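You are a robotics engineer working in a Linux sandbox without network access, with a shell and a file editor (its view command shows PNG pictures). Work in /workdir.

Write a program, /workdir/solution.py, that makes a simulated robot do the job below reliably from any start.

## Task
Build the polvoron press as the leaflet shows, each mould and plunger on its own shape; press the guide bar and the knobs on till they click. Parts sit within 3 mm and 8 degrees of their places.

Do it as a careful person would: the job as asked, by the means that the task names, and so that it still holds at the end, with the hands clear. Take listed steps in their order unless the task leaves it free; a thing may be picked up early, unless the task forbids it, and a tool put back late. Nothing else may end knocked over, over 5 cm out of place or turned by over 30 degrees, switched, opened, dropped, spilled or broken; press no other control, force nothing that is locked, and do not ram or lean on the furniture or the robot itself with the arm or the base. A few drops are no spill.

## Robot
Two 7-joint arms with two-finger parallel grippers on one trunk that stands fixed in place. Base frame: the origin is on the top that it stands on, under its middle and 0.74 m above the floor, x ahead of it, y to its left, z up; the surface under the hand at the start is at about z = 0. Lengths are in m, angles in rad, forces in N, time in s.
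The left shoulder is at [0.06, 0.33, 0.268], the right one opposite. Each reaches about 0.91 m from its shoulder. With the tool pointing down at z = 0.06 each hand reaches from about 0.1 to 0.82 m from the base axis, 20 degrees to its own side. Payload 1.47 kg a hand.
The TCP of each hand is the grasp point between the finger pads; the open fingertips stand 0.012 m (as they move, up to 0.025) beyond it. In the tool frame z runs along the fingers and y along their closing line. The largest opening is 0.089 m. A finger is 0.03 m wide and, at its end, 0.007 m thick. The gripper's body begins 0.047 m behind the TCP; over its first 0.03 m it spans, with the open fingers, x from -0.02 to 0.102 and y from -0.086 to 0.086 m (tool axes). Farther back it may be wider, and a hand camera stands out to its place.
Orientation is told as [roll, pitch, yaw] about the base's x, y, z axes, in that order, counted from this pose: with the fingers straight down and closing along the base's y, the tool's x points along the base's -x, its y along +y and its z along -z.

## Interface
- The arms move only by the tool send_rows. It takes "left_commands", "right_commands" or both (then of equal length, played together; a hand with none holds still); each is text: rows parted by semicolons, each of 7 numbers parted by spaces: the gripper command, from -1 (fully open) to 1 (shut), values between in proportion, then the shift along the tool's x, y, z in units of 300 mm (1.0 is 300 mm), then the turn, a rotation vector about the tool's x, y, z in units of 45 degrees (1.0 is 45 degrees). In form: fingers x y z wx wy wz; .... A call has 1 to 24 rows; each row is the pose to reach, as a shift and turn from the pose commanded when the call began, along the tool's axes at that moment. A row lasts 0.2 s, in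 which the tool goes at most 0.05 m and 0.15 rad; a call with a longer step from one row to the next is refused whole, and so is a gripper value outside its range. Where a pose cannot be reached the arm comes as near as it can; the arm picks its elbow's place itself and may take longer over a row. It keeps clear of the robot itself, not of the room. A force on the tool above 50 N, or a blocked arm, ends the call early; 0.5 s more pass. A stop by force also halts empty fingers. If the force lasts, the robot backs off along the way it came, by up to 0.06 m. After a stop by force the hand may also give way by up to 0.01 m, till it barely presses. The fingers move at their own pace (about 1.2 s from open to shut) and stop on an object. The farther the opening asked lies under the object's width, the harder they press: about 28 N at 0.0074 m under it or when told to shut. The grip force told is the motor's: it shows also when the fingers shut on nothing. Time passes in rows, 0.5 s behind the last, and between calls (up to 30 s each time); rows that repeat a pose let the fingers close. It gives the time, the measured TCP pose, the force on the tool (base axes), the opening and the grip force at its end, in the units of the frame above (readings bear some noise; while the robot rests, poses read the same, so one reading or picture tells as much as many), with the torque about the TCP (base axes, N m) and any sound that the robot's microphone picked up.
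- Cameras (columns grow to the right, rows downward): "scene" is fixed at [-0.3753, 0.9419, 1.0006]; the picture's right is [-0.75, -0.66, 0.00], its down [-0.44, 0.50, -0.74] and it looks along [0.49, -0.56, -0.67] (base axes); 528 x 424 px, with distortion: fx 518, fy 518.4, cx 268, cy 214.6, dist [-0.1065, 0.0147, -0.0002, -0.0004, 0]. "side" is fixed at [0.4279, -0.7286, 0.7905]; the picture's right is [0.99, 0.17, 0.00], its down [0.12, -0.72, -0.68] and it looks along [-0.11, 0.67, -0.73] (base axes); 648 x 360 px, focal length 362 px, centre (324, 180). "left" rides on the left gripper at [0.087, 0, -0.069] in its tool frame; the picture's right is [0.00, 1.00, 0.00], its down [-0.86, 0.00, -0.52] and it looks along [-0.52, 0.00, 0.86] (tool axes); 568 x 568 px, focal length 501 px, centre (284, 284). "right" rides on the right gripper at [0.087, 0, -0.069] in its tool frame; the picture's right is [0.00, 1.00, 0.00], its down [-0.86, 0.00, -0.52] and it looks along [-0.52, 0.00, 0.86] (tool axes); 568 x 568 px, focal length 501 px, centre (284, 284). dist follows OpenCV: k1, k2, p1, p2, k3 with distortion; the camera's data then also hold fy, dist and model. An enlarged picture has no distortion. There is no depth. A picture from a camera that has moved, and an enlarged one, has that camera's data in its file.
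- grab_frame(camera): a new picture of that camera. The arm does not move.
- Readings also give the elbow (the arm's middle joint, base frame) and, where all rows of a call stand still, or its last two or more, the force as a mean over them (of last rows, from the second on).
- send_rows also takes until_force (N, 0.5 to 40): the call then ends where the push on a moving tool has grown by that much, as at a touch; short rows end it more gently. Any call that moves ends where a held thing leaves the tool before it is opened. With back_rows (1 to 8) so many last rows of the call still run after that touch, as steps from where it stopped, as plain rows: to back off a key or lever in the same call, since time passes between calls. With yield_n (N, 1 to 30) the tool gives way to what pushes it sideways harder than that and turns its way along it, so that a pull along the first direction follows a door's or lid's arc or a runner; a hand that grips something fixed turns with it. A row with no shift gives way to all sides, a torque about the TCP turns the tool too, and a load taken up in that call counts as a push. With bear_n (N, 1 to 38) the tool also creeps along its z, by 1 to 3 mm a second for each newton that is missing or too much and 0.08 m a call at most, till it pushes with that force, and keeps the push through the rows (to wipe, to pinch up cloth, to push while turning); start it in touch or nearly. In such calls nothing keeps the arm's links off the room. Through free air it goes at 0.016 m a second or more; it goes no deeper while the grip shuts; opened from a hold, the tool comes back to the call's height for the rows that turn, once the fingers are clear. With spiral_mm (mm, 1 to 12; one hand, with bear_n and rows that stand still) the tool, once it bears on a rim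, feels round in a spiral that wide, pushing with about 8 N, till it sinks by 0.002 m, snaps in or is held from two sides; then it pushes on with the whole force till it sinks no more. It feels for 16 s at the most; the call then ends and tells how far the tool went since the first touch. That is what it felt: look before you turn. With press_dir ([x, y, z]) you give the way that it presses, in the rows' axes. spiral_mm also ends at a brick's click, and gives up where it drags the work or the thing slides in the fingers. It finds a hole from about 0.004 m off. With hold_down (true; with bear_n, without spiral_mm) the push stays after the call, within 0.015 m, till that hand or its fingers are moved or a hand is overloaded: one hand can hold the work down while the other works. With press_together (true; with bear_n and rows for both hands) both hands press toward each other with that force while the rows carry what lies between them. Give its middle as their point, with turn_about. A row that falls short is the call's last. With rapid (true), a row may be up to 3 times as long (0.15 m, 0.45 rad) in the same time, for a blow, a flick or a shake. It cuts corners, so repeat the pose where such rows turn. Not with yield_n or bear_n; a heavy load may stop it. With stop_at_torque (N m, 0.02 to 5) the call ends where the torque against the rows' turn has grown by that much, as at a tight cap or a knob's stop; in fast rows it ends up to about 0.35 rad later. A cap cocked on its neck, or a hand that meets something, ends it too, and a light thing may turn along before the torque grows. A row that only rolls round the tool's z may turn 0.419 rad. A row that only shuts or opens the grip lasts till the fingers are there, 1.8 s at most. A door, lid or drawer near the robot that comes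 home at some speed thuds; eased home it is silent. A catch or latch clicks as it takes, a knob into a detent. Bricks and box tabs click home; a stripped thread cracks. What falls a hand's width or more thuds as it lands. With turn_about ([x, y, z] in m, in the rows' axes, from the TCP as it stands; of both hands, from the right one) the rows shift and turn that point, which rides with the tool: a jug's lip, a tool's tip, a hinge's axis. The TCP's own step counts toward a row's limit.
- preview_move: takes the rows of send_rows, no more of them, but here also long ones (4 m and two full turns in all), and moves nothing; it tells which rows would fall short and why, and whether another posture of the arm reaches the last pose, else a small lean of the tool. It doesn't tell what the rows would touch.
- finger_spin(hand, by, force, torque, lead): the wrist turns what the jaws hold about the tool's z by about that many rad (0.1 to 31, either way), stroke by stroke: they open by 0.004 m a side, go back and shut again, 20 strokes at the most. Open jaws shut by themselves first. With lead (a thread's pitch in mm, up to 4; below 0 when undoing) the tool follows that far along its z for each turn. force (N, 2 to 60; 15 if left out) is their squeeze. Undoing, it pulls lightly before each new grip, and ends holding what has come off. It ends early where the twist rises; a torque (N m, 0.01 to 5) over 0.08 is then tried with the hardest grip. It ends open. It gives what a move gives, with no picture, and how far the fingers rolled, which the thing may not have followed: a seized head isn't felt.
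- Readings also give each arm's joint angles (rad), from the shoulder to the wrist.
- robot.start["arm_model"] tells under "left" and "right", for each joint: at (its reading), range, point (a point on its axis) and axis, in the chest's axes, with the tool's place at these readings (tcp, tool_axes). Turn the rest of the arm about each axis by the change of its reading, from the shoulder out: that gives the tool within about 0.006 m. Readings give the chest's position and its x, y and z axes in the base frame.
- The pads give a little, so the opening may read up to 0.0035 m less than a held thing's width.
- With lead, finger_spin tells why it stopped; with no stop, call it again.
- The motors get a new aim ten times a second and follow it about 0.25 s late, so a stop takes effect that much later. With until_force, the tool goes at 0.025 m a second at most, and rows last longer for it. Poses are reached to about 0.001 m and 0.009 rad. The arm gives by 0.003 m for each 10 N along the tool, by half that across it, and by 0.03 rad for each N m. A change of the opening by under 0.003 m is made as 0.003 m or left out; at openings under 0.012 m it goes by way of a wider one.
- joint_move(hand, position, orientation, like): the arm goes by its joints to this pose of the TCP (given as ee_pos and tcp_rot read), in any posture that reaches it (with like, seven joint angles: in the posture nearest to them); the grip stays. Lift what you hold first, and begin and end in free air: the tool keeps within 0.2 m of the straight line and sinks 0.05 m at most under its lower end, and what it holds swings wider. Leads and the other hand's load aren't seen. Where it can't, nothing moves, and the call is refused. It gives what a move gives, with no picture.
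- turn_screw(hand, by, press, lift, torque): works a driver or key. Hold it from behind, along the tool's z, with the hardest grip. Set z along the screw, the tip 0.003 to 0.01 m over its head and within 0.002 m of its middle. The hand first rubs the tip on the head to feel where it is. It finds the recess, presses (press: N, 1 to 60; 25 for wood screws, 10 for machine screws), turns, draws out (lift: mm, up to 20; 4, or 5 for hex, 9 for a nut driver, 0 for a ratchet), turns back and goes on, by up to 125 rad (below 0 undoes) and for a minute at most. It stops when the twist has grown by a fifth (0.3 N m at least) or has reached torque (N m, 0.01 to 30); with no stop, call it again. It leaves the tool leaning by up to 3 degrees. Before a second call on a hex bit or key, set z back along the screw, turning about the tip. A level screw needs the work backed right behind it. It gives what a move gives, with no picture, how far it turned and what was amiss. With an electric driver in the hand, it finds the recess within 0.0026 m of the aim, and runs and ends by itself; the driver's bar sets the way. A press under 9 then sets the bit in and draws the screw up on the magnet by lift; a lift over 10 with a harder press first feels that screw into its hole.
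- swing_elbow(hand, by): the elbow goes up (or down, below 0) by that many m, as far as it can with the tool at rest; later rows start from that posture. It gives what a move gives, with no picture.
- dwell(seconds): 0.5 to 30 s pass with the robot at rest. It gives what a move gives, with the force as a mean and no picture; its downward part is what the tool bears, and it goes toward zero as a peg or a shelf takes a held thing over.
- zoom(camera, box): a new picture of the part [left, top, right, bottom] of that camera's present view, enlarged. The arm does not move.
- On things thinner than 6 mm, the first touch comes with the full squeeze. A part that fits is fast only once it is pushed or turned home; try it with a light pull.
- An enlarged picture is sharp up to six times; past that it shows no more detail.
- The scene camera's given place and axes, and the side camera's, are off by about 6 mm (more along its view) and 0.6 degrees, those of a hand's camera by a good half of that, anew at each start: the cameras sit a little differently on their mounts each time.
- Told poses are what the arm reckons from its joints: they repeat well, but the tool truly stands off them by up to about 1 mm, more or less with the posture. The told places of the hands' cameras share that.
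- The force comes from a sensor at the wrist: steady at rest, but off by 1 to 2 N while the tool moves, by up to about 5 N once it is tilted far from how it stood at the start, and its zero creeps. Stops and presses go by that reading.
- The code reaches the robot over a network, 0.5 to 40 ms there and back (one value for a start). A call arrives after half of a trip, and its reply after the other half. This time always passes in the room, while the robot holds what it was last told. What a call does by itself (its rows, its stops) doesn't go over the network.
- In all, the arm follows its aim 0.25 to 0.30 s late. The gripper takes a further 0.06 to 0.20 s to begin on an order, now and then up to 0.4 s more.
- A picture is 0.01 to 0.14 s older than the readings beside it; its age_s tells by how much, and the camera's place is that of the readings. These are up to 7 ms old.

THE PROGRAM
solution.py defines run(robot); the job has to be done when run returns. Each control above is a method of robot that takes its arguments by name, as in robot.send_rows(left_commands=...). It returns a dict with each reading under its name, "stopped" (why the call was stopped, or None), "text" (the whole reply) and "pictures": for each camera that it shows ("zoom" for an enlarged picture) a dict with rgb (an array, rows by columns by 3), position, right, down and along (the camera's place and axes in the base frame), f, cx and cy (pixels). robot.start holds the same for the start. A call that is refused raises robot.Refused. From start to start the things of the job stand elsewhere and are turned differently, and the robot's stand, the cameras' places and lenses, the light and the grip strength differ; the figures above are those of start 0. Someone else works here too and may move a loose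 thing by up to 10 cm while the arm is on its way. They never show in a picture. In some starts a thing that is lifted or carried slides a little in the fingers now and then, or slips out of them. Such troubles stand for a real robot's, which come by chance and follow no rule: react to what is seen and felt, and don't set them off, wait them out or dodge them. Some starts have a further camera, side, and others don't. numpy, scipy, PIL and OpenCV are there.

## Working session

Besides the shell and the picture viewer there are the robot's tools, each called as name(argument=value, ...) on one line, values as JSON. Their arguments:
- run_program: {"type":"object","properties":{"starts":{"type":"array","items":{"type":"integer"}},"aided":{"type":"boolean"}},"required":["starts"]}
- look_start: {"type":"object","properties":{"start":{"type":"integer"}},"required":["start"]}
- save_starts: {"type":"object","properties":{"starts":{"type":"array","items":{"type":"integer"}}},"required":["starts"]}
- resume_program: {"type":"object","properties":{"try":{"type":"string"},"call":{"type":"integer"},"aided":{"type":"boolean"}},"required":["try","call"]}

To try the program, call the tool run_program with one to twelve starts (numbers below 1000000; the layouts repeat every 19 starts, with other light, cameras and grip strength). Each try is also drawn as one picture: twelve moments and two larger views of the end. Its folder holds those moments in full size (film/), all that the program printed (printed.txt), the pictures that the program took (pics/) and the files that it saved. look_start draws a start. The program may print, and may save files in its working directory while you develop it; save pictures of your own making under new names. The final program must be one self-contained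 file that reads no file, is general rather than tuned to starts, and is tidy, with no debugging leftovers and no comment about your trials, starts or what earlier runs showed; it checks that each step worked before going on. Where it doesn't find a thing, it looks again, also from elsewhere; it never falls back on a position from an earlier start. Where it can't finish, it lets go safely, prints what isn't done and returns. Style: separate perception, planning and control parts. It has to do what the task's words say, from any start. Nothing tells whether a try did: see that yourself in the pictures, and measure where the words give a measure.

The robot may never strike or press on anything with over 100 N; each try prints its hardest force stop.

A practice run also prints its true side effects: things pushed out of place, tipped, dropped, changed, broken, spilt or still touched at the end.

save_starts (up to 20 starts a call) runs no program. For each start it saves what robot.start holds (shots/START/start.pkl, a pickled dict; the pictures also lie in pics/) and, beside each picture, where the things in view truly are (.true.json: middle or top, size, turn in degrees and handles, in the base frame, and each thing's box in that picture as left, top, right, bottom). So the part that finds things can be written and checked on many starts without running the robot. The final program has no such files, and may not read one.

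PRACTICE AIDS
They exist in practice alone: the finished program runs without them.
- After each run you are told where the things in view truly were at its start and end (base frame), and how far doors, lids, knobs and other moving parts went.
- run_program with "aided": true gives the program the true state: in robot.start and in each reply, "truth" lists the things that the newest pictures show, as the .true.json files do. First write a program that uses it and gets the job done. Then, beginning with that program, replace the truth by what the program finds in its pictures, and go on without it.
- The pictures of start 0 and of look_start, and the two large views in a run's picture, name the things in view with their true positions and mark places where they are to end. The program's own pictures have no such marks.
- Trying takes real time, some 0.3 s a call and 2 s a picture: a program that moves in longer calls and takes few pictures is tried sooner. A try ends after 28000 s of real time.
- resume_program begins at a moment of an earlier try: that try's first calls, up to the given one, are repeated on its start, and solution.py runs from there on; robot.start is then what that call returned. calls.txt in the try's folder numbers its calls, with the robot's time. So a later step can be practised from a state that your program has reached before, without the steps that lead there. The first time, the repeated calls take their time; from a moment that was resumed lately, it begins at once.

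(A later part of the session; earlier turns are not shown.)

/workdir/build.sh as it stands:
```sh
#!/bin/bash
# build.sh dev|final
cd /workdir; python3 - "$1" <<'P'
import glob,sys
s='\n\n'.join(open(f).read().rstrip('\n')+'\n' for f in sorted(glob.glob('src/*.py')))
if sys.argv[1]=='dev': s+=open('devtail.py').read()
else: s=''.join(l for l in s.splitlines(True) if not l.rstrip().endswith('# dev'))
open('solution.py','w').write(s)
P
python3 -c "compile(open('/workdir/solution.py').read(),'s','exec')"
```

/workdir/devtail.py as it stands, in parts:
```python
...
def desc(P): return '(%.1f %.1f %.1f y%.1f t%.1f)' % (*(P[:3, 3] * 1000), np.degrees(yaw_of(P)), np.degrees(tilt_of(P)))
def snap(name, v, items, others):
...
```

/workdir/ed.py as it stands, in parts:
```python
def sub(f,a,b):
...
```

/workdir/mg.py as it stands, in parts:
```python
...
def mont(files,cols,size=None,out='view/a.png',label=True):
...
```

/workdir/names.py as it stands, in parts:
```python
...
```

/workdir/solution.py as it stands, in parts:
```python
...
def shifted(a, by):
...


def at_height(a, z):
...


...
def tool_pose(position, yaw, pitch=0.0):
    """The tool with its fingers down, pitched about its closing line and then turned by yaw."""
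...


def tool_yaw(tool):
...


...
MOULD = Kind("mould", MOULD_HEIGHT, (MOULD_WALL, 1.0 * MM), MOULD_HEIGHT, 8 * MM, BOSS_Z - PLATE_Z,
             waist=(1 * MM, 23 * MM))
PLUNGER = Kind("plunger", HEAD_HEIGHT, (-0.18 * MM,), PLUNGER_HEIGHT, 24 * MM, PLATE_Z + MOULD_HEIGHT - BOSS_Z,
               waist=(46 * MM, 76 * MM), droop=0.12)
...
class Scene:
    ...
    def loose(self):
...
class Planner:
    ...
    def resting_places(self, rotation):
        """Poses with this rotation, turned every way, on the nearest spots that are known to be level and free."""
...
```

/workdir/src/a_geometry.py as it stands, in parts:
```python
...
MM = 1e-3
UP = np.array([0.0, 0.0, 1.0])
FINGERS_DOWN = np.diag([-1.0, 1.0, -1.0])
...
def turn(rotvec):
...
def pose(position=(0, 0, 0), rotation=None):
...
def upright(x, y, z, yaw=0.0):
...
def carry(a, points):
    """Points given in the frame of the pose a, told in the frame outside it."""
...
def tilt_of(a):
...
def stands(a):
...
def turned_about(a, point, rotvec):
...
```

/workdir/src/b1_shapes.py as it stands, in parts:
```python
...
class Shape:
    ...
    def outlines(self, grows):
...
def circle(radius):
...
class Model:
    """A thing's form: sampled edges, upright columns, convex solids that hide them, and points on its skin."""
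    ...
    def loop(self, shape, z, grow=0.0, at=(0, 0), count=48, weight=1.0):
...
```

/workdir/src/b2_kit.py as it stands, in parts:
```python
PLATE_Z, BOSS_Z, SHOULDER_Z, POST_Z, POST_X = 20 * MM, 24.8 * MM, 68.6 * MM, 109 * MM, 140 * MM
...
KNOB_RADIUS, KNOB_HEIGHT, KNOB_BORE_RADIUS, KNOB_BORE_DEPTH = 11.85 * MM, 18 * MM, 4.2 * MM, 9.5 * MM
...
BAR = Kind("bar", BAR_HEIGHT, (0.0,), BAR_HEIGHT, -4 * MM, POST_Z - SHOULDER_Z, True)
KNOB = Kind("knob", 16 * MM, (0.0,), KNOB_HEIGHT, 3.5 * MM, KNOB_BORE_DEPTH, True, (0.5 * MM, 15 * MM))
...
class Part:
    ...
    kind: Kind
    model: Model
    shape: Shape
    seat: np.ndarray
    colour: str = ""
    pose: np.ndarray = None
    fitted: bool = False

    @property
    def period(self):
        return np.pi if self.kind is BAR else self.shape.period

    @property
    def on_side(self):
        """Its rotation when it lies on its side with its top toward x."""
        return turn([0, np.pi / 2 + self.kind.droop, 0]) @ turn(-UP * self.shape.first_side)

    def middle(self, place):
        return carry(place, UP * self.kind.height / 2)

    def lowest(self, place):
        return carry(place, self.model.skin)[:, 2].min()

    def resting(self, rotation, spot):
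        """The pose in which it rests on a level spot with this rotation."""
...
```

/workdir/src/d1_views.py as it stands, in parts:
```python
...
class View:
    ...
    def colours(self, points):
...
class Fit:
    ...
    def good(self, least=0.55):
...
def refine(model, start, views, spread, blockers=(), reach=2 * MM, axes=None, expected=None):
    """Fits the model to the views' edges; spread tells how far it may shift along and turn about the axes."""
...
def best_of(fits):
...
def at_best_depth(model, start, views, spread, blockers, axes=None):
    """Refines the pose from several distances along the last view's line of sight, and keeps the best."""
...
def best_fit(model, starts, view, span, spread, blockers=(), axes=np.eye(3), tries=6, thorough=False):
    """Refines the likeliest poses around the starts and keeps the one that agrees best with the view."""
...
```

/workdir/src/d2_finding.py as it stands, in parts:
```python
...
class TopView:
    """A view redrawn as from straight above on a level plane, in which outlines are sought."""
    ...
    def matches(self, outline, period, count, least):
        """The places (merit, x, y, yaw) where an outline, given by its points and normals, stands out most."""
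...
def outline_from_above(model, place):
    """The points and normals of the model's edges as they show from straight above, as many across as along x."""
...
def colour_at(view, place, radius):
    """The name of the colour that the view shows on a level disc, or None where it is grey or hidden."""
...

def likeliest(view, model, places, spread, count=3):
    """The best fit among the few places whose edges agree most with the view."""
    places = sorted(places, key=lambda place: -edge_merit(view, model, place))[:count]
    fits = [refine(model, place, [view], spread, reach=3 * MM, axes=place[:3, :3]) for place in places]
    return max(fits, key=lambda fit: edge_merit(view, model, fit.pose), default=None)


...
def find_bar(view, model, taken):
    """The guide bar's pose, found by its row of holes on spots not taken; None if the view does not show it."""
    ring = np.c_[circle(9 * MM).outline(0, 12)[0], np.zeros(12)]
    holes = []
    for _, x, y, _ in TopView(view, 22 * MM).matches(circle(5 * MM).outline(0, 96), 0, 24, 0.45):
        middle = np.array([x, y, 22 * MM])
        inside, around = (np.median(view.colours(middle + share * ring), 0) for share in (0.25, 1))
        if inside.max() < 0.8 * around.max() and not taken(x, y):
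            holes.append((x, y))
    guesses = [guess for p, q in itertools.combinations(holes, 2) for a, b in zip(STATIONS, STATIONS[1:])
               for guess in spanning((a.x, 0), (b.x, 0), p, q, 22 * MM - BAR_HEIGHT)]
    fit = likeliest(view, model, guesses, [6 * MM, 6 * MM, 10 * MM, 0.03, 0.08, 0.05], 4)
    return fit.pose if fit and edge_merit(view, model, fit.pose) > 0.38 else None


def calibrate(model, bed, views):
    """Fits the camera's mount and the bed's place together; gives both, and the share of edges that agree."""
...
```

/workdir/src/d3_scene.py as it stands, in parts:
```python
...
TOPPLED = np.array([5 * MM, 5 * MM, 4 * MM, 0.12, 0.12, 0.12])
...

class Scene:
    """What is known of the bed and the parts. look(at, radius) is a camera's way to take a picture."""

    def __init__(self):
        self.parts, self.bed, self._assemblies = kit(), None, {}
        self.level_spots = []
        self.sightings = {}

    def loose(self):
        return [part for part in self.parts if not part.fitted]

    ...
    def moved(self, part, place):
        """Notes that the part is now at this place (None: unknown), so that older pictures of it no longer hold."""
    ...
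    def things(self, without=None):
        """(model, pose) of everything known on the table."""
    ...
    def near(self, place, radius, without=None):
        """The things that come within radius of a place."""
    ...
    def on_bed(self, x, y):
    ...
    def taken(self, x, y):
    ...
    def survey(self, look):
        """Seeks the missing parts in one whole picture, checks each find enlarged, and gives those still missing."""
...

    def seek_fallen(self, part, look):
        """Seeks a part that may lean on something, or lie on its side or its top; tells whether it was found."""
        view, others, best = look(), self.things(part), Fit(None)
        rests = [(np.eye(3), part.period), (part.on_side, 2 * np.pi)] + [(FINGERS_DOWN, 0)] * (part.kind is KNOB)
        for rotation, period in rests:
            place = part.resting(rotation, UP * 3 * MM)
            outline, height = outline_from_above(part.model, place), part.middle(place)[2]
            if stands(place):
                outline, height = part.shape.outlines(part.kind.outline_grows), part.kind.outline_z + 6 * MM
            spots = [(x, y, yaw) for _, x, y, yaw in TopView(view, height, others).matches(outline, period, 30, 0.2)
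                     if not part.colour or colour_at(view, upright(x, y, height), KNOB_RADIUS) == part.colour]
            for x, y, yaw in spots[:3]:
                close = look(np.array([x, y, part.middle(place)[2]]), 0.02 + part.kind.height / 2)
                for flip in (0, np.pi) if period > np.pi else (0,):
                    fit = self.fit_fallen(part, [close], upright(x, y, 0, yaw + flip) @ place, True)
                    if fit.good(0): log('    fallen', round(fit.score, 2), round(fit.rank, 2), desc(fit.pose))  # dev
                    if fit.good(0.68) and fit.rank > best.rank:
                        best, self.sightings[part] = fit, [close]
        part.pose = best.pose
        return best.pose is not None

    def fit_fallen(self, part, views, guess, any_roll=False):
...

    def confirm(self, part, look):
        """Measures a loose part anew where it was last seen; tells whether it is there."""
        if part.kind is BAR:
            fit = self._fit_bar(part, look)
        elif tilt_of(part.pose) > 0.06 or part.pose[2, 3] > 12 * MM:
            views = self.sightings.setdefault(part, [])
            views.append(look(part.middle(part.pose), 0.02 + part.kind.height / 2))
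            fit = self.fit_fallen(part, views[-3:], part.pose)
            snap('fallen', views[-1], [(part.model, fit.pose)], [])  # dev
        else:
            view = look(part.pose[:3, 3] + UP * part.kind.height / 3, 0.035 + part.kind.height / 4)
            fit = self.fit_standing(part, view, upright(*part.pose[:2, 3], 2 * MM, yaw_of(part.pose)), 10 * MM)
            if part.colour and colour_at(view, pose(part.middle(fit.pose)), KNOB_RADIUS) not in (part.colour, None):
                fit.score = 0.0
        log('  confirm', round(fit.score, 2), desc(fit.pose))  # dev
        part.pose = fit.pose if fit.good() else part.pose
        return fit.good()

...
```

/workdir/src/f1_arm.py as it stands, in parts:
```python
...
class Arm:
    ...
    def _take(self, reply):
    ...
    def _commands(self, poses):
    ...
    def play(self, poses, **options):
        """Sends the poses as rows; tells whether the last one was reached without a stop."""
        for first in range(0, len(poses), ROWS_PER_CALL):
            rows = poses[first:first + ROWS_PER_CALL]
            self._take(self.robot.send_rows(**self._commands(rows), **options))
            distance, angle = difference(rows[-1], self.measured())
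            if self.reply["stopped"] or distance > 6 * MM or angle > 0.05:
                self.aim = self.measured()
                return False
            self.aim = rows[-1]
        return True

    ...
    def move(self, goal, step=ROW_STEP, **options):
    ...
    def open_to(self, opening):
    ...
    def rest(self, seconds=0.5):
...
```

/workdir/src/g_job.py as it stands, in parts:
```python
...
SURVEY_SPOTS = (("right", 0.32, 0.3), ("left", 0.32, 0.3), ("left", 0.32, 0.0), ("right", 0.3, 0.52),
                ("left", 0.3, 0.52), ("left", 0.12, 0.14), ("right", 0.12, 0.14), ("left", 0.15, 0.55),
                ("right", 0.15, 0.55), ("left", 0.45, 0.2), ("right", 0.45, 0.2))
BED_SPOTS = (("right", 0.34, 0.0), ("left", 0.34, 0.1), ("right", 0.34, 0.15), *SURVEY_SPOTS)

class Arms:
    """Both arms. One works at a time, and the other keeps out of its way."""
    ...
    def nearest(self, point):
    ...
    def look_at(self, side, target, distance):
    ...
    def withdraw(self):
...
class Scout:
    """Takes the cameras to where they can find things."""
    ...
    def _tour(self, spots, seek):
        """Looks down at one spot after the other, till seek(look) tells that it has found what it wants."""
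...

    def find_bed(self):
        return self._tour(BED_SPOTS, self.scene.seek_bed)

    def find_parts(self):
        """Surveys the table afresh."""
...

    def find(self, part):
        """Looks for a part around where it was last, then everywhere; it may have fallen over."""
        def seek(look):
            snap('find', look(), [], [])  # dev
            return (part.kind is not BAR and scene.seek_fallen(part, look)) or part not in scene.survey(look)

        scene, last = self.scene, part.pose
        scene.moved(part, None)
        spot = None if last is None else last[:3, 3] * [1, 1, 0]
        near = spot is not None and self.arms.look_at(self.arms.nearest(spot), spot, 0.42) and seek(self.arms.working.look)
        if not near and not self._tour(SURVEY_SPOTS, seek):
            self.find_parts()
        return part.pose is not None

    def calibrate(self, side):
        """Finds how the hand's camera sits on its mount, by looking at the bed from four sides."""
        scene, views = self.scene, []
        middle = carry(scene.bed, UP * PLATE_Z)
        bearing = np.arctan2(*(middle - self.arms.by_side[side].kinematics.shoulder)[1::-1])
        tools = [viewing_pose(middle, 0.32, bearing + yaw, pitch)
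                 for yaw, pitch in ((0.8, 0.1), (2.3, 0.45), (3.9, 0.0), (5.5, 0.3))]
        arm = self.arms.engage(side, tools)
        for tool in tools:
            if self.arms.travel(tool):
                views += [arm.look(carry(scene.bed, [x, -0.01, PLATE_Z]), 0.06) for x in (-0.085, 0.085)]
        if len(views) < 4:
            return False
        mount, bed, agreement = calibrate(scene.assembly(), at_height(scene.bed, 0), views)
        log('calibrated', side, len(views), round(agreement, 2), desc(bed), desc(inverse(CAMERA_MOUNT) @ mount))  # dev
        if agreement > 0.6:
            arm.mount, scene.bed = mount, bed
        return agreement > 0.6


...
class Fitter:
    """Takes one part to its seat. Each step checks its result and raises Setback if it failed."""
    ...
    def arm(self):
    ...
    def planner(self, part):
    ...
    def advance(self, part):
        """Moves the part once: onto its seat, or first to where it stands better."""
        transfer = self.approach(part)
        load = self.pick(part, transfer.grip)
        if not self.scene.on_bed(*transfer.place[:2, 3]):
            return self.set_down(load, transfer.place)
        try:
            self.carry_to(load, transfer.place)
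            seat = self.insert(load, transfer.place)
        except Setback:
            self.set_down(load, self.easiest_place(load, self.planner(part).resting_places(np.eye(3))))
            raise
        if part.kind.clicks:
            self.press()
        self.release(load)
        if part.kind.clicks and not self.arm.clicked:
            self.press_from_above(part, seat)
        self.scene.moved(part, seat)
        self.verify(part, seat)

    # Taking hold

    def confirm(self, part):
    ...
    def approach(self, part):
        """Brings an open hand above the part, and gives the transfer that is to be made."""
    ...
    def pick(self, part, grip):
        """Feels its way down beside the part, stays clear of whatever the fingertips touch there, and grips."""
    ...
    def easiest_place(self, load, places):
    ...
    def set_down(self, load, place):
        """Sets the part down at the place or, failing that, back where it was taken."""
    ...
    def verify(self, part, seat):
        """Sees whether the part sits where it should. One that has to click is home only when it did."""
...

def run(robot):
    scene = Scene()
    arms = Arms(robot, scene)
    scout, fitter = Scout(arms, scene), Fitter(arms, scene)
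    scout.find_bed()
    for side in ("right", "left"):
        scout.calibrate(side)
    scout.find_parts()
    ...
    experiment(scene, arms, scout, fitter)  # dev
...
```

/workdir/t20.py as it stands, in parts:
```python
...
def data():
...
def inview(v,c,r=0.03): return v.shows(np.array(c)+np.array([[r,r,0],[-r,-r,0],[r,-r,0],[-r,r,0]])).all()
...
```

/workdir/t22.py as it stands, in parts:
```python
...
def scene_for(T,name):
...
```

View /workdir/view/a.png

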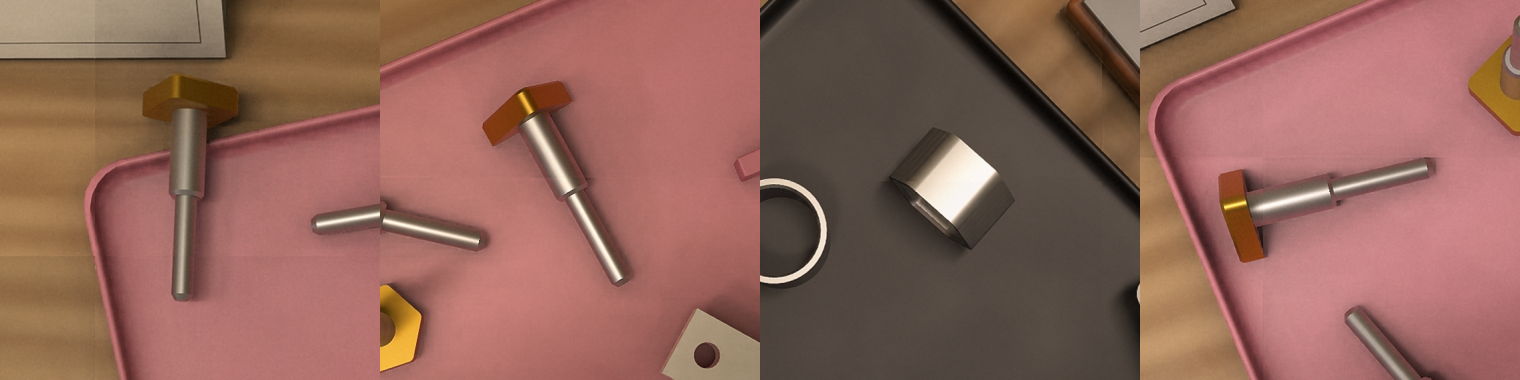

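```bash
cd /workdir && cat > t26.py <<'E'
exec(open("/workdir/t22.py").read().rsplit("if __name__",1)[0])
import sys,time,collections
R=pickle.load(open(f'R23_{sys.argv[1]}.pkl','rb'));G=collections.defaultdict(list);O=[]
for r in R:G[r['n'],r['name']].append(r)
for n,T,v,look in data():
    for name,t in T['things'].items():
        if (n,name) not in G: continue
        S,p=scene_for(T,name);c=np.array(t['centre'])
        g=sorted(G[n,name],key=lambda r:-r['w']['rank']-r['w']['evenness'])
        for r in g[:6]+[r for r in g[6:] if r['d']<0.012][:2]:
            P=r['w']['pose'];close=look(p.middle(P),0.02+p.kind.height/2)
            f=S.fit_fallen(p,[close],P,True)
            m=p.middle(f.pose);near=min(T['things'],key=lambda k:np.linalg.norm(m[:2]-T['things'][k]['centre'][:2]))
            dn=np.linalg.norm(m[:2]-T['things'][near]['centre'][:2])
            O.append(dict(n=n,name=name,tilt=t['tilt'],f=f.__dict__,near=near if dn<0.02 else None,dm=m-c,ft=np.degrees(tilt_of(f.pose)),low=p.lowest(f.pose),ri=r['ri']))
pickle.dump(O,open(f'R26_{sys.argv[1]}.pkl','wb'))
E
(timeout 570 python3 t26.py 0 2>e0.txt & timeout 570 python3 t26.py 1 2>e1.txt; wait); tail -n 3 e0.txt e1.txt
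cat > t27.py <<'E'
import pickle,numpy as np,collections
R=pickle.load(open('R26_0.pkl','rb'))+pickle.load(open('R26_1.pkl','rb'))
G=collections.defaultdict(list)
for r in R:G[r['n'],r['name'],r['tilt']].append(r)
def s(r): return '-' if r is None else '%.2f/%.2f/%.2f t%d z%d'%(r['f']['score'],r['f']['evenness'],r['f']['rank'],r['ft'],r['low']*1000)
for k,g in sorted(G.items(),key=lambda kv:kv[0][1].split()[1]):
    b=lambda l:max(l,key=lambda r:r['f']['rank'],default=None)
    t=b([r for r in g if r['near']==k[1]])
    print(k[0],k[1][:3]+k[1].split()[1][0],k[2],'T',s(t),t and 'dz%d'%(t['dm'][2]*1000),' F',s(b([r for r in g if r['near'] is None])))
E
python3 t27.py
```

```text
==> e0.txt <==

==> e1.txt <==
58/0 yelk 180 T 1.00/0.97/0.74 t16 z8 dz6  F 0.72/0.01/0.64 t80 z9
58/0 grek 90 T 0.86/0.83/0.61 t92 z5 dz1  F -
62/0 bluk 180 T 0.94/0.88/0.70 t3 z-3 dz-7  F -
62/0 yelk 180 T 0.99/0.97/0.70 t163 z9 dz4  F 0.68/0.26/0.63 t78 z12
62/0 grek 90 T 0.82/0.74/0.62 t86 z5 dz2  F -
62/0 purk 180 T 0.99/0.96/0.76 t2 z-2 dz-7  F -
66/0 yelk 90 T 0.97/0.95/0.76 t90 z3 dz0  F 0.71/0.33/0.63 t83 z1
66/0 grek 180 T 0.96/0.94/0.74 t2 z9 dz4  F -
70/0 redk 180 T 1.00/0.98/0.77 t12 z1 dz0  F -
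70/0 bluk 90 T 0.78/0.71/0.54 t47 z2 dz0  F -
70/0 yelk 180 T 0.97/0.95/0.72 t178 z14 dz5  F 0.79/0.47/0.72 t80 z13
70/0 grek 90 T 0.93/0.91/0.64 t89 z2 dz-1  F -
58/1 yelk 180 T 0.98/0.96/0.74 t178 z13 dz4  F 0.37/0.14/0.28 t91 z-1
58/1 grek 90 T 0.89/0.86/0.60 t92 z3 dz0  F -
62/1 bluk 180 T 0.91/0.87/0.72 t1 z13 dz8  F -
62/1 grek 90 T 0.89/0.88/0.61 t93 z4 dz0  F -
62/1 purk 180 T 0.96/0.92/0.74 t3 z-1 dz-5  F -
66/1 grek 180 T 1.00/0.96/0.79 t3 z-3 dz-8  F -
70/1 redk 180 T 0.96/0.93/0.74 t1 z6 dz1  F -
70/1 bluk 90 T 0.93/0.88/0.62 t84 z0 dz-2  F -
70/1 grek 90 T 0.94/0.87/0.64 t91 z0 dz-3  F -
58/0 squm 90 T 0.84/0.71/0.67 t90 z0 dz-3  F 0.88/0.06/0.81 t106 z3
66/0 squm 90 T 0.95/0.73/0.77 t91 z5 dz3  F 0.88/0.09/0.79 t103 z9
70/0 trim 19 T 0.99/0.97/0.80 t15 z3 dz0  F 0.95/0.17/0.88 t70 z2
70/0 sixm 90 T 0.40/0.36/0.30 t2 z2 dz-8  F 0.92/0.46/0.85 t99 z9
58/1 squm 90 T 0.64/0.33/0.51 t80 z-5 dz-4  F 0.71/0.04/0.48 t104 z13
66/1 squm 90 T 0.89/0.75/0.59 t101 z-20 dz-20  F 0.75/0.13/0.49 t104 z5
70/1 trim 19 T 0.93/0.84/0.68 t15 z2 dz-3  F 0.95/0.46/0.87 t74 z-16
70/1 sixm 90 T 0.92/0.74/0.69 t89 z2 dz-1  F 0.86/0.35/0.80 t74 z-4
58/2 roup 100 T 0.74/0.69/0.55 t101 z4 dz1  F 0.59/0.16/0.46 t95 z-5
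58/2 squp 90 T - None  F 0.85/0.65/0.58 t105 z12
58/2 ovap 97 T 0.85/0.81/0.68 t97 z5 dz1  F 0.71/0.44/0.59 t86 z0
62/2 roup 100 T 0.89/0.81/0.67 t99 z0 dz0  F 0.51/0.35/0.32 t102 z4
62/2 ovap 97 T 0.88/0.82/0.74 t96 z-2 dz0  F 0.71/0.45/0.60 t88 z-1
62/2 sixp 99 T 0.71/0.62/0.43 t98 z-1 dz-1  F 0.69/0.41/0.60 t88 z2
66/2 squp 98 T 0.88/0.81/0.71 t98 z6 dz2  F 0.70/0.39/0.48 t107 z-9
66/2 ovap 97 T 0.83/0.55/0.59 t93 z-9 dz-5  F 0.76/0.36/0.64 t82 z-18
66/2 trip 96 T 0.87/0.83/0.65 t96 z6 dz-1  F 0.63/0.58/0.46 t101 z-7
70/2 ovap 97 T 0.86/0.78/0.64 t98 z0 dz2  F 0.77/0.50/0.63 t86 z0
70/2 trip 96 T 0.36/0.09/0.27 t107 z-6 dz-7  F 0.61/0.32/0.53 t100 z-4
70/2 sixp 99 T 0.86/0.80/0.64 t98 z2 dz0  F 0.62/0.36/0.52 t100 z-3
58/3 ovap 97 T 0.74/0.53/0.59 t101 z9 dz10  F 0.40/0.37/0.30 t9 z1
62/3 roup 100 T 0.75/0.71/0.48 t99 z-4 dz-4  F 0.63/0.41/0.54 t83 z0
62/3 ovap 97 T 0.79/0.69/0.58 t91 z-5 dz0  F 0.63/0.39/0.54 t83 z0
66/3 ovap 97 T 0.89/0.84/0.70 t96 z3 dz0  F 0.42/0.01/0.36 t97 z-5
70/3 ovap 97 T 0.71/0.65/0.50 t84 z-14 dz-3  F 0.69/0.08/0.63 t74 z-19
70/3 sixp 99 T 0.91/0.86/0.72 t98 z3 dz0  F 0.37/0.05/0.32 t98 z9
```

```bash
cd /workdir && cat ed.py && python3 - <<'E'
from ed import *
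f='src/d3_scene.py'
s=open(f).read()
a=s.index("    def seek_fallen(self, part, look):");b=s.index("    def confirm(self, part, look):")
s=s[:a]+'''    def _resting_guesses(self, part, view):
        """Rough poses in which the part may stand or lie, on the table or on the bed."""
        rests = [(np.eye(3), part.period), (part.on_side, 2 * np.pi)] + [(FINGERS_DOWN, 0)] * (part.kind is KNOB)
        for (rotation, period), level in itertools.product(rests, (3 * MM, BOSS_Z)):
            place = part.resting(rotation, UP * level)
            outline, height = outline_from_above(part.model, place), part.middle(place)[2]
            if stands(place):
                outline, height = part.shape.outlines(part.kind.outline_grows), level + part.kind.outline_z + 3 * MM
            spots = [(x, y, yaw) for _, x, y, yaw in TopView(view, height, self.things(part)).matches(outline, period, 80, 0.15)
                     if (self.on_bed(x, y) if level == BOSS_Z else not self.taken(x, y))
                     and (not part.colour or colour_at(view, upright(x, y, height), KNOB_RADIUS) == part.colour)]
            for x, y, yaw in spots[:14 if period > np.pi else 4]:
                yield from (upright(x, y, 0, yaw + flip) @ place for flip in ((0, np.pi) if period > np.pi else (0,)))

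    def sight(self, part, look):
        """Seeks a part that may also lean, or lie on its side or its top; gives (pose, view) of the likeliest finds."""
        view, finds = look(), []
        rough = [best_fit(part.model, variations(part, guess, 0.4, [UP * 0.05]), view, 12 * MM, TOPPLED,
                          self.near(guess, 0.08, part), tries=3) for guess in self._resting_guesses(part, view)]
        for guess in sorted(rough, key=lambda fit: -fit.rank - fit.evenness)[:4]:
            close = look(part.middle(guess.pose), part.span)
            fit = self.fit_fallen(part, [close], guess.pose, 0.2)
            log('    sight', round(fit.score, 2), round(fit.evenness, 2), round(fit.rank, 2), desc(fit.pose))  # dev
            if fit.good() and fit.evenness > 0.45:
                finds.append((fit.rank + fit.evenness, fit.pose, close))
        return [find[1:] for find in sorted(finds, key=lambda find: -find[0])]

    def settle(self, part, guess, views):
        """Measures a sighted part in views from several sides; tells whether they agree that it is there."""
        guesses = [guess, turned_about(guess, part.middle(guess), np.pi * guess[:3, 1])][:2 if part.kind is KNOB else 1]
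        fits = [self.fit_fallen(part, views, guess, 0.2) for guess in guesses]
        fit = max(fits, key=lambda fit: (fit.rank - 0.4) * fit.support)
        log('    settle', [(round(f.score, 2), round(f.evenness, 2), round(f.rank, 2), round(f.support), desc(f.pose)) for f in fits])  # dev
        for view in views: snap('settle', view, [(part.model, fit.pose)], [])  # dev
        if fit.good(0.6) and fit.evenness > 0.45:
            part.pose, self.sightings[part] = fit.pose, views
        return part.pose is not None

    def fit_fallen(self, part, views, guess, roll_step=None):
        starts, blockers = variations(part, guess, roll_step, np.eye(3) * 0.17), self.near(guess, 0.08, part)
        fit = best_fit(part.model, starts, views[-1], 10 * MM, TOPPLED, blockers, tries=10, thorough=True)
        return at_best_depth(part.model, fit.pose, views, TOPPLED, blockers)

'''+s[b:]
s=s.replace('''

class Scene:''','''

def variations(part, guess, roll_step, tips):
    """The guess, also tipped either way by each rotation vector and, given a step, rolled about the part's axis."""
    rolls = np.arange(0, part.period, roll_step) if roll_step and part.period else [0]
    return [turned_about(guess @ upright(0, 0, 0, roll), part.middle(guess), tip)
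            for roll in rolls for tip in (np.zeros(3), *tips, *np.negative(tips))]


class Scene:''',1)
s=s.replace("views.append(look(part.middle(part.pose), 0.02 + part.kind.height / 2))","views.append(look(part.middle(part.pose), part.span))").replace("views[-3:], part.pose)","views[-4:], part.pose)")
open(f,'w').write(s)
sub('src/b2_kit.py','''    @property
    def on_side(self):''','''    @property
    def span(self):
        """The radius of a picture that shows it whole, however it lies."""
        return 0.02 + self.kind.height / 2

    @property
    def on_side(self):''')
E
cat > t28.py <<'E'
exec(open("/workdir/t22.py").read().rsplit("if __name__",1)[0])
import sys,time
log=snap=lambda *a:None
for i,(n,T,v,look) in enumerate(data()):
    if i%2!=int(sys.argv[1]): continue
    for name,t in T['things'].items():
        c=np.array(t['centre'])
        if inview(v,c) and name in T['known'] and 'bar' not in name and (t.get('tilt',0)>10 and not ('mould' in name and t['tilt']>150) or ('knob' in name)) and (len(sys.argv)<3 or sys.argv[2] in n+name):
            S,p=scene_for(T,name);t0=time.time()
            F=S.sight(p,look);o=''
            for P,close in F[:2]:
                ok=S.settle(p,P,[close])
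                if ok: o=' t%d d%d'%(np.degrees(tilt_of(p.pose)),1000*np.linalg.norm(p.middle(p.pose)[:2]-c[:2]));break
            print(n,name[:3]+name.split()[1][0],t.get('tilt',0),f'[{len(F)}]'+o,'%ds |'%(time.time()-t0),end=' ',flush=True)
E
(timeout 570 python3 t28.py 0 >o0.txt 2>e0.txt & timeout 570 python3 t28.py 1 >o1.txt 2>e1.txt; wait); tail -n 3 e0.txt e1.txt; cat o0.txt o1.txt
```

```text
def sub(f,a,b):
    f='/workdir/src/'+f; s=open(f).read(); assert s.count(a)==1,(f,a,s.count(a)); open(f,'w').write(s.replace(a,b))
def span(f,a,b,new):
    f='/workdir/src/'+f; s=open(f).read(); i=s.index(a); j=s.index(b,i+1) if b else len(s); open(f,'w').write(s[:i]+new+s[j:])
==> e0.txt <==
    close = look(part.middle(guess.pose), part.span)
                                          ^^^^^^^^^
AttributeError: 'Part' object has no attribute 'span'

==> e1.txt <==
    close = look(part.middle(guess.pose), part.span)
                                          ^^^^^^^^^
AttributeError: 'Part' object has no attribute 'span'Traceback (most recent call last):
  File "<stdin>", line 63, in <module>
  File "/workdir/ed.py", line 2, in sub
    f='/workdir/src/'+f; s=open(f).read(); assert s.count(a)==1,(f,a,s.count(a)); open(f,'w').write(s.replace(a,b))
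                           ~~~~^^^
FileNotFoundError: [Errno 2] No such file or directory: '/workdir/src/src/b2_kit.py'
```

```bash
cd /workdir && python3 - <<'E'
from ed import *
sub('b2_kit.py','''    @property
    def on_side(self):''','''    @property
    def span(self):
        """The radius of a picture that shows it whole, however it lies."""
        return 0.02 + self.kind.height / 2

    @property
    def on_side(self):''')
E
(timeout 570 python3 t28.py 0 >o0.txt 2>e0.txt & timeout 570 python3 t28.py 1 >o1.txt 2>e1.txt; wait); tail -n 3 e0.txt e1.txt; cat o0.txt o1.txt
```

```text
==> e0.txt <==

==> e1.txt <==
58/0 squm 90 [2] t90 d2 8s | 58/0 redk 0 [2] t1 d1 4s | 58/0 bluk 0 [2] t1 d1 4s | 58/0 yelk 180 [2] t163 d1 6s | 58/0 grek 90 [2] t92 d1 4s | 58/0 purk 0 [2] t0 d0 4s | 58/2 roup 100 [4] t101 d1 5s | 58/2 squp 90 [3] t102 d83 10s | 58/2 ovap 97 [3] t97 d4 16s | 62/0 redk 0 [2] t1 d1 3s | 62/0 bluk 180 [2] t178 d2 3s | 62/0 yelk 180 [2] t163 d1 4s | 62/0 grek 90 [3] t86 d2 3s | 62/0 purk 180 [2] t177 d0 3s | 62/2 roup 100 [3] t96 d163 6s | 62/2 ovap 97 [4] t96 d1 18s | 62/2 sixp 99 [3] t96 d247 9s | 66/0 squm 90 [2] t91 d6 6s | 66/0 redk 0 [2] t179 d0 3s | 66/0 yelk 90 [4] t90 d1 4s | 66/0 grek 180 [3] t177 d1 3s | 66/0 purk 0 [4] t0 d0 3s | 66/2 squp 98 [2] t98 d0 10s | 66/2 ovap 97 [3] t95 d1 16s | 66/2 trip 96 [2] t93 d130 14s | 70/0 trim 19 [4] t18 d3 14s | 70/0 sixm 90 [0] 9s | 70/0 redk 180 [3] t165 d1 5s | 70/0 bluk 90 [2] t49 d0 4s | 70/0 yelk 180 [3] t159 d4 8s | 70/0 grek 90 [2] t87 d1 4s | 70/0 purk 0 [3] t1 d2 4s | 70/2 ovap 97 [3] t98 d0 20s | 70/2 trip 96 [2] t98 d171 17s | 70/2 sixp 99 [4] t98 d106 10s | 58/1 squm 90 [0] 8s | 58/1 redk 0 [2] t1 d1 4s | 58/1 bluk 0 [2] t1 d1 4s | 58/1 yelk 180 [2] t176 d2 5s | 58/1 grek 90 [2] t92 d1 4s |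 58/1 purk 0 [2] t179 d0 4s | 58/3 ovap 97 [2] t101 d4 16s | 62/1 redk 0 [4] t5 d2 4s | 62/1 bluk 180 [3] t178 d2 4s | 62/1 grek 90 [2] t93 d1 4s | 62/1 purk 180 [3] t178 d1 4s | 62/3 roup 100 [3] t92 d164 6s | 62/3 ovap 97 [3] t95 d165 16s | 66/1 squm 90 [3] t92 d10 7s | 66/1 redk 0 [4] t1 d1 3s | 66/1 bluk 0 [3] t173 d3 3s | 66/1 grek 180 [4] t177 d1 3s | 66/1 purk 0 [4] t1 d2 3s | 66/3 ovap 97 [2] t96 d0 16s | 70/1 trim 19 [1] t18 d3 11s | 70/1 sixm 90 [3] t104 d113 7s | 70/1 redk 180 [3] t176 d2 4s | 70/1 bluk 90 [2] t84 d1 4s | 70/1 grek 90 [3] t77 d8 4s | 70/1 purk 0 [3] t0 d1 4s | 70/3 ovap 97 [3] t95 d0 17s | 70/3 sixp 99 [4] t98 d1 10s | 
```

```bash
cd /workdir && cat > t29.py <<'E'
exec(open("/workdir/t22.py").read().rsplit("if __name__",1)[0])
bore=Model().loop(circle(KNOB_BORE_RADIUS),0,count=24)
U=[];D=[];ims=[]
for i,(n,T,v,look) in enumerate(data()):
    for name,t in T['things'].items():
        c=np.array(t['centre'])
        if inview(v,c) and 'knob' in name and not 10<t.get('tilt',0)<170:
            S,p=scene_for(T,name);close=look(c,p.span)
            f=S.fit_fallen(p,[close],p.resting(FINGERS_DOWN,c*[1,1,0]+UP*4*MM))
            ring=np.c_[circle(1).outline(0,12)[0],np.zeros(12)]
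            a,b=(np.median(close.colours(carry(f.pose,ring*r*MM)),0).max() for r in (2.5,7))
            g=refine(bore,f.pose,[close],[.5*MM,.5*MM,.5*MM,1e-3,1e-3,1e-3],reach=MM)
            (D if t.get('tilt',0)>90 else U).append('%.2f/%.2f'%(a/b,g.score))
            if len(ims)<16 and n[-1]=='0': ims.append(cv2.resize(close.rgb[:,:,::-1],(150,150),interpolation=cv2.INTER_AREA))
print('up',*U);print('down',*D);mont(ims,8)
E
python3 t29.py
```

```text
/workdir/src/d1_views.py:175: RuntimeWarning: Mean of empty slice.
  pivot = pose(carry(expected, model.skin.mean(0)), axes)
numpy/_core/_methods.py:136: RuntimeWarning: invalid value encountered in divide
  ret = um.true_divide(
numpy/linalg/_linalg.py:2431: RuntimeWarning: invalid value encountered in det
  r = _umath_linalg.det(a, signature=signature)
Traceback (most recent call last):
  File "/workdir/t29.py", line 12, in <module>
    g=refine(bore,f.pose,[close],[.5*MM,.5*MM,.5*MM,1e-3,1e-3,1e-3],reach=MM)
  File "/workdir/src/d1_views.py", line 177, in refine
    values, place = np.r_[offset[:3, 3], turn_vector(offset[:3, :3])], start
                                         ~~~~~~~~~~~^^^^^^^^^^^^^^^^
  File "/workdir/src/a_geometry.py", line 48, in turn_vector
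    return Rotation.from_matrix(matrix).as_rotvec()
           ~~~~~~~~~~~~~~~~~~~~^^^^^^^^
  File "scipy/spatial/transform/_rotation.pyx", line 1159, in scipy.spatial.transform._rotation.Rotation.from_matrix
numpy.linalg.LinAlgError: SVD did not converge
```

View /workdir/view/a.png

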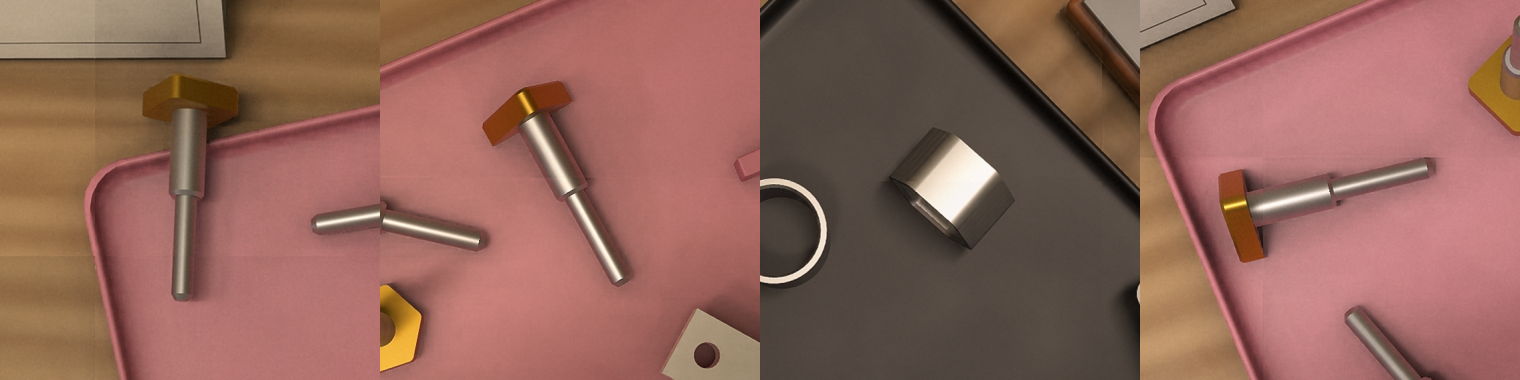

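```bash
cd /workdir && sed -i 's/^bore=.*/bore=Model().loop(circle(KNOB_BORE_RADIUS),0,count=24).prism(circle(KNOB_RADIUS),0,KNOB_HEIGHT)/' t29.py && python3 t29.py 2>&1 | tail -5
```

```text
up 1.03/0.03 1.03/0.00 1.07/0.01 1.02/0.02 1.05/0.01 1.07/0.00 1.03/0.01 1.03/0.01 1.05/0.19 1.14/0.17 1.02/0.17 1.00/0.13 1.04/0.11 1.10/0.01 1.03/0.01
down 0.53/1.00 0.52/1.00 0.36/1.00 0.56/1.00 0.57/0.75 0.49/1.00 0.46/0.92 0.31/1.00 0.54/0.64 0.53/1.00 0.54/0.96 0.41/0.92
```

View /workdir/view/a.png

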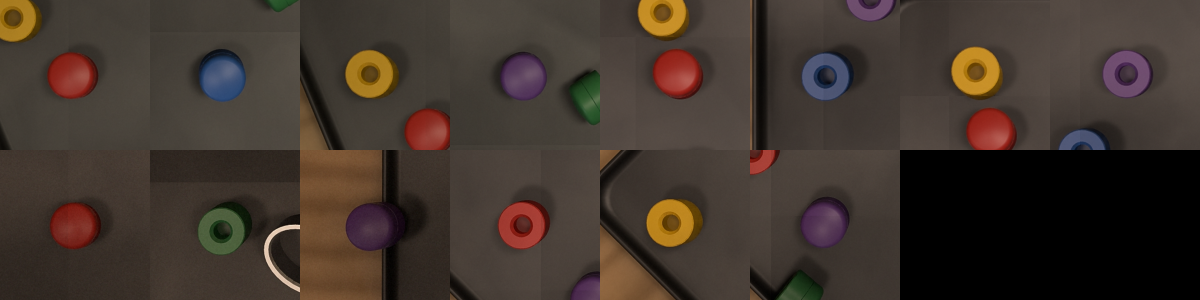

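```bash
cd /workdir && python3 - <<'E'
from ed import *
sub('d2_finding.py','''def likeliest(view''','''def is_hole(view, place, radius):
    """Whether the view is darker within the radius of a place than in a ring around that."""
    ring = np.c_[circle(radius).outline(0, 12)[0], np.zeros(12)]
    inside, around = (np.median(view.colours(carry(place, share * ring)), 0) for share in (0.5, 1.75))
    return inside.max() < 0.8 * around.max()


def likeliest(view''')
span('d2_finding.py','''    ring = np.c_[circle(9 * MM)''','''    guesses = [guess for p, q in itertools.combinations(holes''','''    holes = [(x, y) for _, x, y, _ in TopView(view, 22 * MM).matches(circle(5 * MM).outline(0, 96), 0, 24, 0.45)
             if is_hole(view, upright(x, y, 22 * MM), 5 * MM) and not taken(x, y)]
''')
span('d3_scene.py','''        guesses = [guess, turned_about(guess, part.middle''','''        for view in views: snap''','''        fit = self.fit_fallen(part, views, guess, 0.2)
        if part.kind is KNOB:
            flipped = self.fit_fallen(part, views, turned_about(fit.pose, part.middle(fit.pose), np.pi * fit.pose[:3, 1]))
            top_up, top_down = sorted([fit, flipped], key=lambda fit: tilt_of(fit.pose))
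            log('    ends', [(round(f.score, 2), round(f.rank, 2), desc(f.pose)) for f in (fit, flipped)])  # dev
            bore_up = is_hole(views[0], top_down.pose, KNOB_BORE_RADIUS)
            fit = best_of([fit, flipped]) if tilt_of(top_up.pose) > 0.8 else top_down if bore_up else top_up
        log('    settle', round(fit.score, 2), round(fit.evenness, 2), round(fit.rank, 2), len(views), desc(fit.pose))  # dev
''')
span('g_job.py','''    def find(self, part):''','''    def calibrate(self''','''    def find(self, part):
        """Looks for a part around where it was last, then everywhere; it may have fallen over."""
        def seek(look):
            snap('find', look(), [], [])  # dev
            finds = [] if part.kind is BAR else scene.sight(part, look)
            if not finds:
                return part not in scene.survey(look)
            return any(self._examine(part, guess, view) for guess, view in finds[:2])

        scene, last = self.scene, part.pose
        scene.moved(part, None)
        spot = None if last is None else last[:3, 3] * [1, 1, 0]
        near = spot is not None and self.arms.look_at(self.arms.nearest(spot), spot, 0.42) and seek(self.arms.working.look)
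        if not near and not self._tour(SURVEY_SPOTS, seek):
            self.find_parts()
        return part.pose is not None

    def _examine(self, part, guess, first_view):
        """Looks at what may be the part from two more sides; tells whether it is."""
        middle, views = part.middle(guess), [first_view]
        bearing = np.arctan2(guess[1, 2], guess[0, 2]) + np.pi / 4
        for aside in (0.08, -0.08):
            if self.arms.look_at(self.arms.nearest(middle), middle + aside * turn(UP * bearing)[0], 0.3):
                views.append(self.arms.working.look(middle, part.span))
        return self.scene.settle(part, guess, views)

''')
E
grep -n "def tilt_of" -A4 src/a_geometry.py; grep -n "def stands" -A4 src/a_geometry.py;  grep -n "def turned_about" -A4 src/a_geometry.py; grep -n "def turn(" -A3 src/a_geometry.py; cat ex.sh
```

```text
84:def tilt_of(a):
85-    return np.arccos(np.clip(a[2, 2], -1, 1))
86-
87-
88-def stands(a):
88:def stands(a):
89-    return tilt_of(a) < 0.7
90-
91-
92-def turned_about(a, point, rotvec):
92:def turned_about(a, point, rotvec):
93-    return pose(point, turn(rotvec)) @ shifted(a, -point)
94-
95-
96-def difference(a, b):
43:def turn(rotvec):
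44-    return Rotation.from_rotvec(rotvec).as_matrix()
45-
46-
for d in "$@"; do echo "== $d"; grep -E "EXP|set down|by joints|REFUSED| stop " $d/log.txt | grep -v "push on the tool\|changed by as much" | sed 's/array//g; s/  */ /g; s/EXP found //; s/^\[[0-9]*s /[/' | cut -c1-150; done
```

```bash
cd /workdir && python3 - <<'E'
from ed import *
sub('g_job.py','turn(UP * bearing)[0]','turn(UP * bearing)[:, 0]')
sub('g_job.py','''    def find_bed(self):
''','''    def prepare(self):
        """Finds the bed, calibrates both cameras on it and finds the parts; tells whether the work can begin."""
        if not self.find_bed():
            return False
        for side in ("right", "left"):
            if not (self.calibrate(side) or self.find_bed() and self.calibrate(side)):
                print(f"The {side} camera could not be calibrated; it is used as it is told to sit.")
        self.find_parts()
        log('survey', [(p.name, desc(p.pose) if p.pose is not None else None) for p in self.scene.parts])  # dev
        return True

    def find_bed(self):
''')
sub('g_job.py','''        """Moves the part once: onto its seat, or first to where it stands better."""
        transfer = self.approach(part)
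        load = self.pick(part, transfer.grip)
        if not self.scene.on_bed(*transfer.place[:2, 3]):
            return self.set_down(load, transfer.place)
''','''        """Moves the part once: onto its seat, or first to where it stands better. Tells whether it was seen there."""
        transfer = self.approach(part)
        load = self.pick(part, transfer.grip)
        if not self.scene.on_bed(*transfer.place[:2, 3]):
            self.set_down(load, transfer.place)
            return False
''')
sub('g_job.py','''        self.verify(part, seat)

''','''        self.verify(part, seat)
        return True

''')
span('g_job.py','def run(robot):',None,'''def bring_home(part, scout, fitter):
    """Works on one part till it is fitted, and looks for it anew whenever its place is in doubt."""
    seen = part.pose is not None
    for _ in range(MOVES_PER_ROUND):
        if part.fitted or not (seen or scout.find(part)):
            return
        try:
            seen = fitter.advance(part)
        except Setback as setback:
            print(f"The {part.name}: {setback}.")
            log('SETBACK', part.name, setback)  # dev
            seen = False
            if isinstance(setback, BedMoved):
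                scout.find_bed()


def build(scene, scout, fitter):
    """Goes through the leaflet's steps. A part that resists gets another turn after the others of its step."""
    for kind in (MOULD, PLUNGER, BAR, KNOB):
        step = [part for part in scene.parts if part.kind is kind]
        for part in step * ROUNDS:
            bring_home(part, scout, fitter)
        if not all(part.fitted for part in step):
            return


def run(robot):
    scene = Scene()
    arms = Arms(robot, scene)
    scout = Scout(arms, scene)
    if scout.prepare():
        experiment(scene, arms, scout, Fitter(arms, scene))  # dev
        build(scene, scout, Fitter(arms, scene))
    else:
        print("The bed was not found.")
    arms.withdraw()
    left = [part.name for part in scene.loose()]
    print("Not fitted: " + ", ".join(left) + "." if left else "The press is built.")
''')
sub('g_job.py','''BED_SPOTS = ''','''ROUNDS, MOVES_PER_ROUND = 2, 7
BED_SPOTS = ''')
sub('f1_arm.py','''            self._take(self.robot.send_rows(**self._commands(rows), **options))
''','''            try:
                self._take(self.robot.send_rows(**self._commands(rows), **options))
            except self.robot.Refused:
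                return False
''')
E
cat > exp_drop.py <<'E'

def experiment(scene, arms, scout, fitter):
    """Drops parts from a tilted hand, then lets the program recover them."""
    import random
    rnd = random.Random(int(scene.bed[1, 3] * 1e6))
    for part in rnd.sample(scene.parts[:5], 2) + rnd.sample(scene.parts[5:10], 2) + rnd.sample(scene.parts[11:], 3):
        if part.pose is None and not scout.find(part): continue
        try:
            transfer = fitter.approach(part); load = fitter.pick(part, transfer.grip); arm = fitter.arm
            arm.move(shifted(arm.aim, UP * 0.1))
            tool = tool_pose(arm.aim[:3, 3], tool_yaw(arm.aim), rnd.uniform(0.5, 1.0))
            arm.move(tool); arm.move(at_height(tool, rnd.uniform(0.07, 0.1)))
            arm.open_to(0.06); arm.rest(2.0); arm.move(at_height(tool, 0.2))
            for _ in range(6):
                ok = scout.find(part)
                t = _truth.get(part.name)
                log('EXP found', part.name, ok and ('t%d' % np.degrees(tilt_of(part.pose)), part.middle(part.pose).round(3) * 1000 - t[0]), 'truth', t[0], t[1])
                if not ok or tilt_of(part.pose) < 0.1: break
                try:
                    transfer = fitter.approach(part); load = fitter.pick(part, transfer.grip)
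                    if scene.on_bed(*transfer.place[:2, 3]): fitter.set_down(load, fitter.easiest_place(load, fitter.planner(part).resting_places(np.eye(3))))
                    else: fitter.set_down(load, transfer.place)
                except Setback as e: log('EXP SETBACK', part.name, e)
        except Setback as e:
            log('EXP SETBACK', part.name, e); scout.find(part)
    scene.parts[:] = []
E
cat > ex.sh <<'E'
for d in "$@"; do echo "== $d"; grep -E "EXP|by joints|REFUSED| stop " $d/log.txt | grep -v "push on the tool\|changed by as much" | sed 's/array//g; s/  */ /g; s/EXP found //; s/^\[[0-9]*s /[/; s/\. / /g; s/\.\]/]/g' | cut -c1-130; done
E
./build.sh dev; cat exp_drop.py >> solution.py; python3 names.py
```

```text
undefined []
unused ['_', 'time']
```

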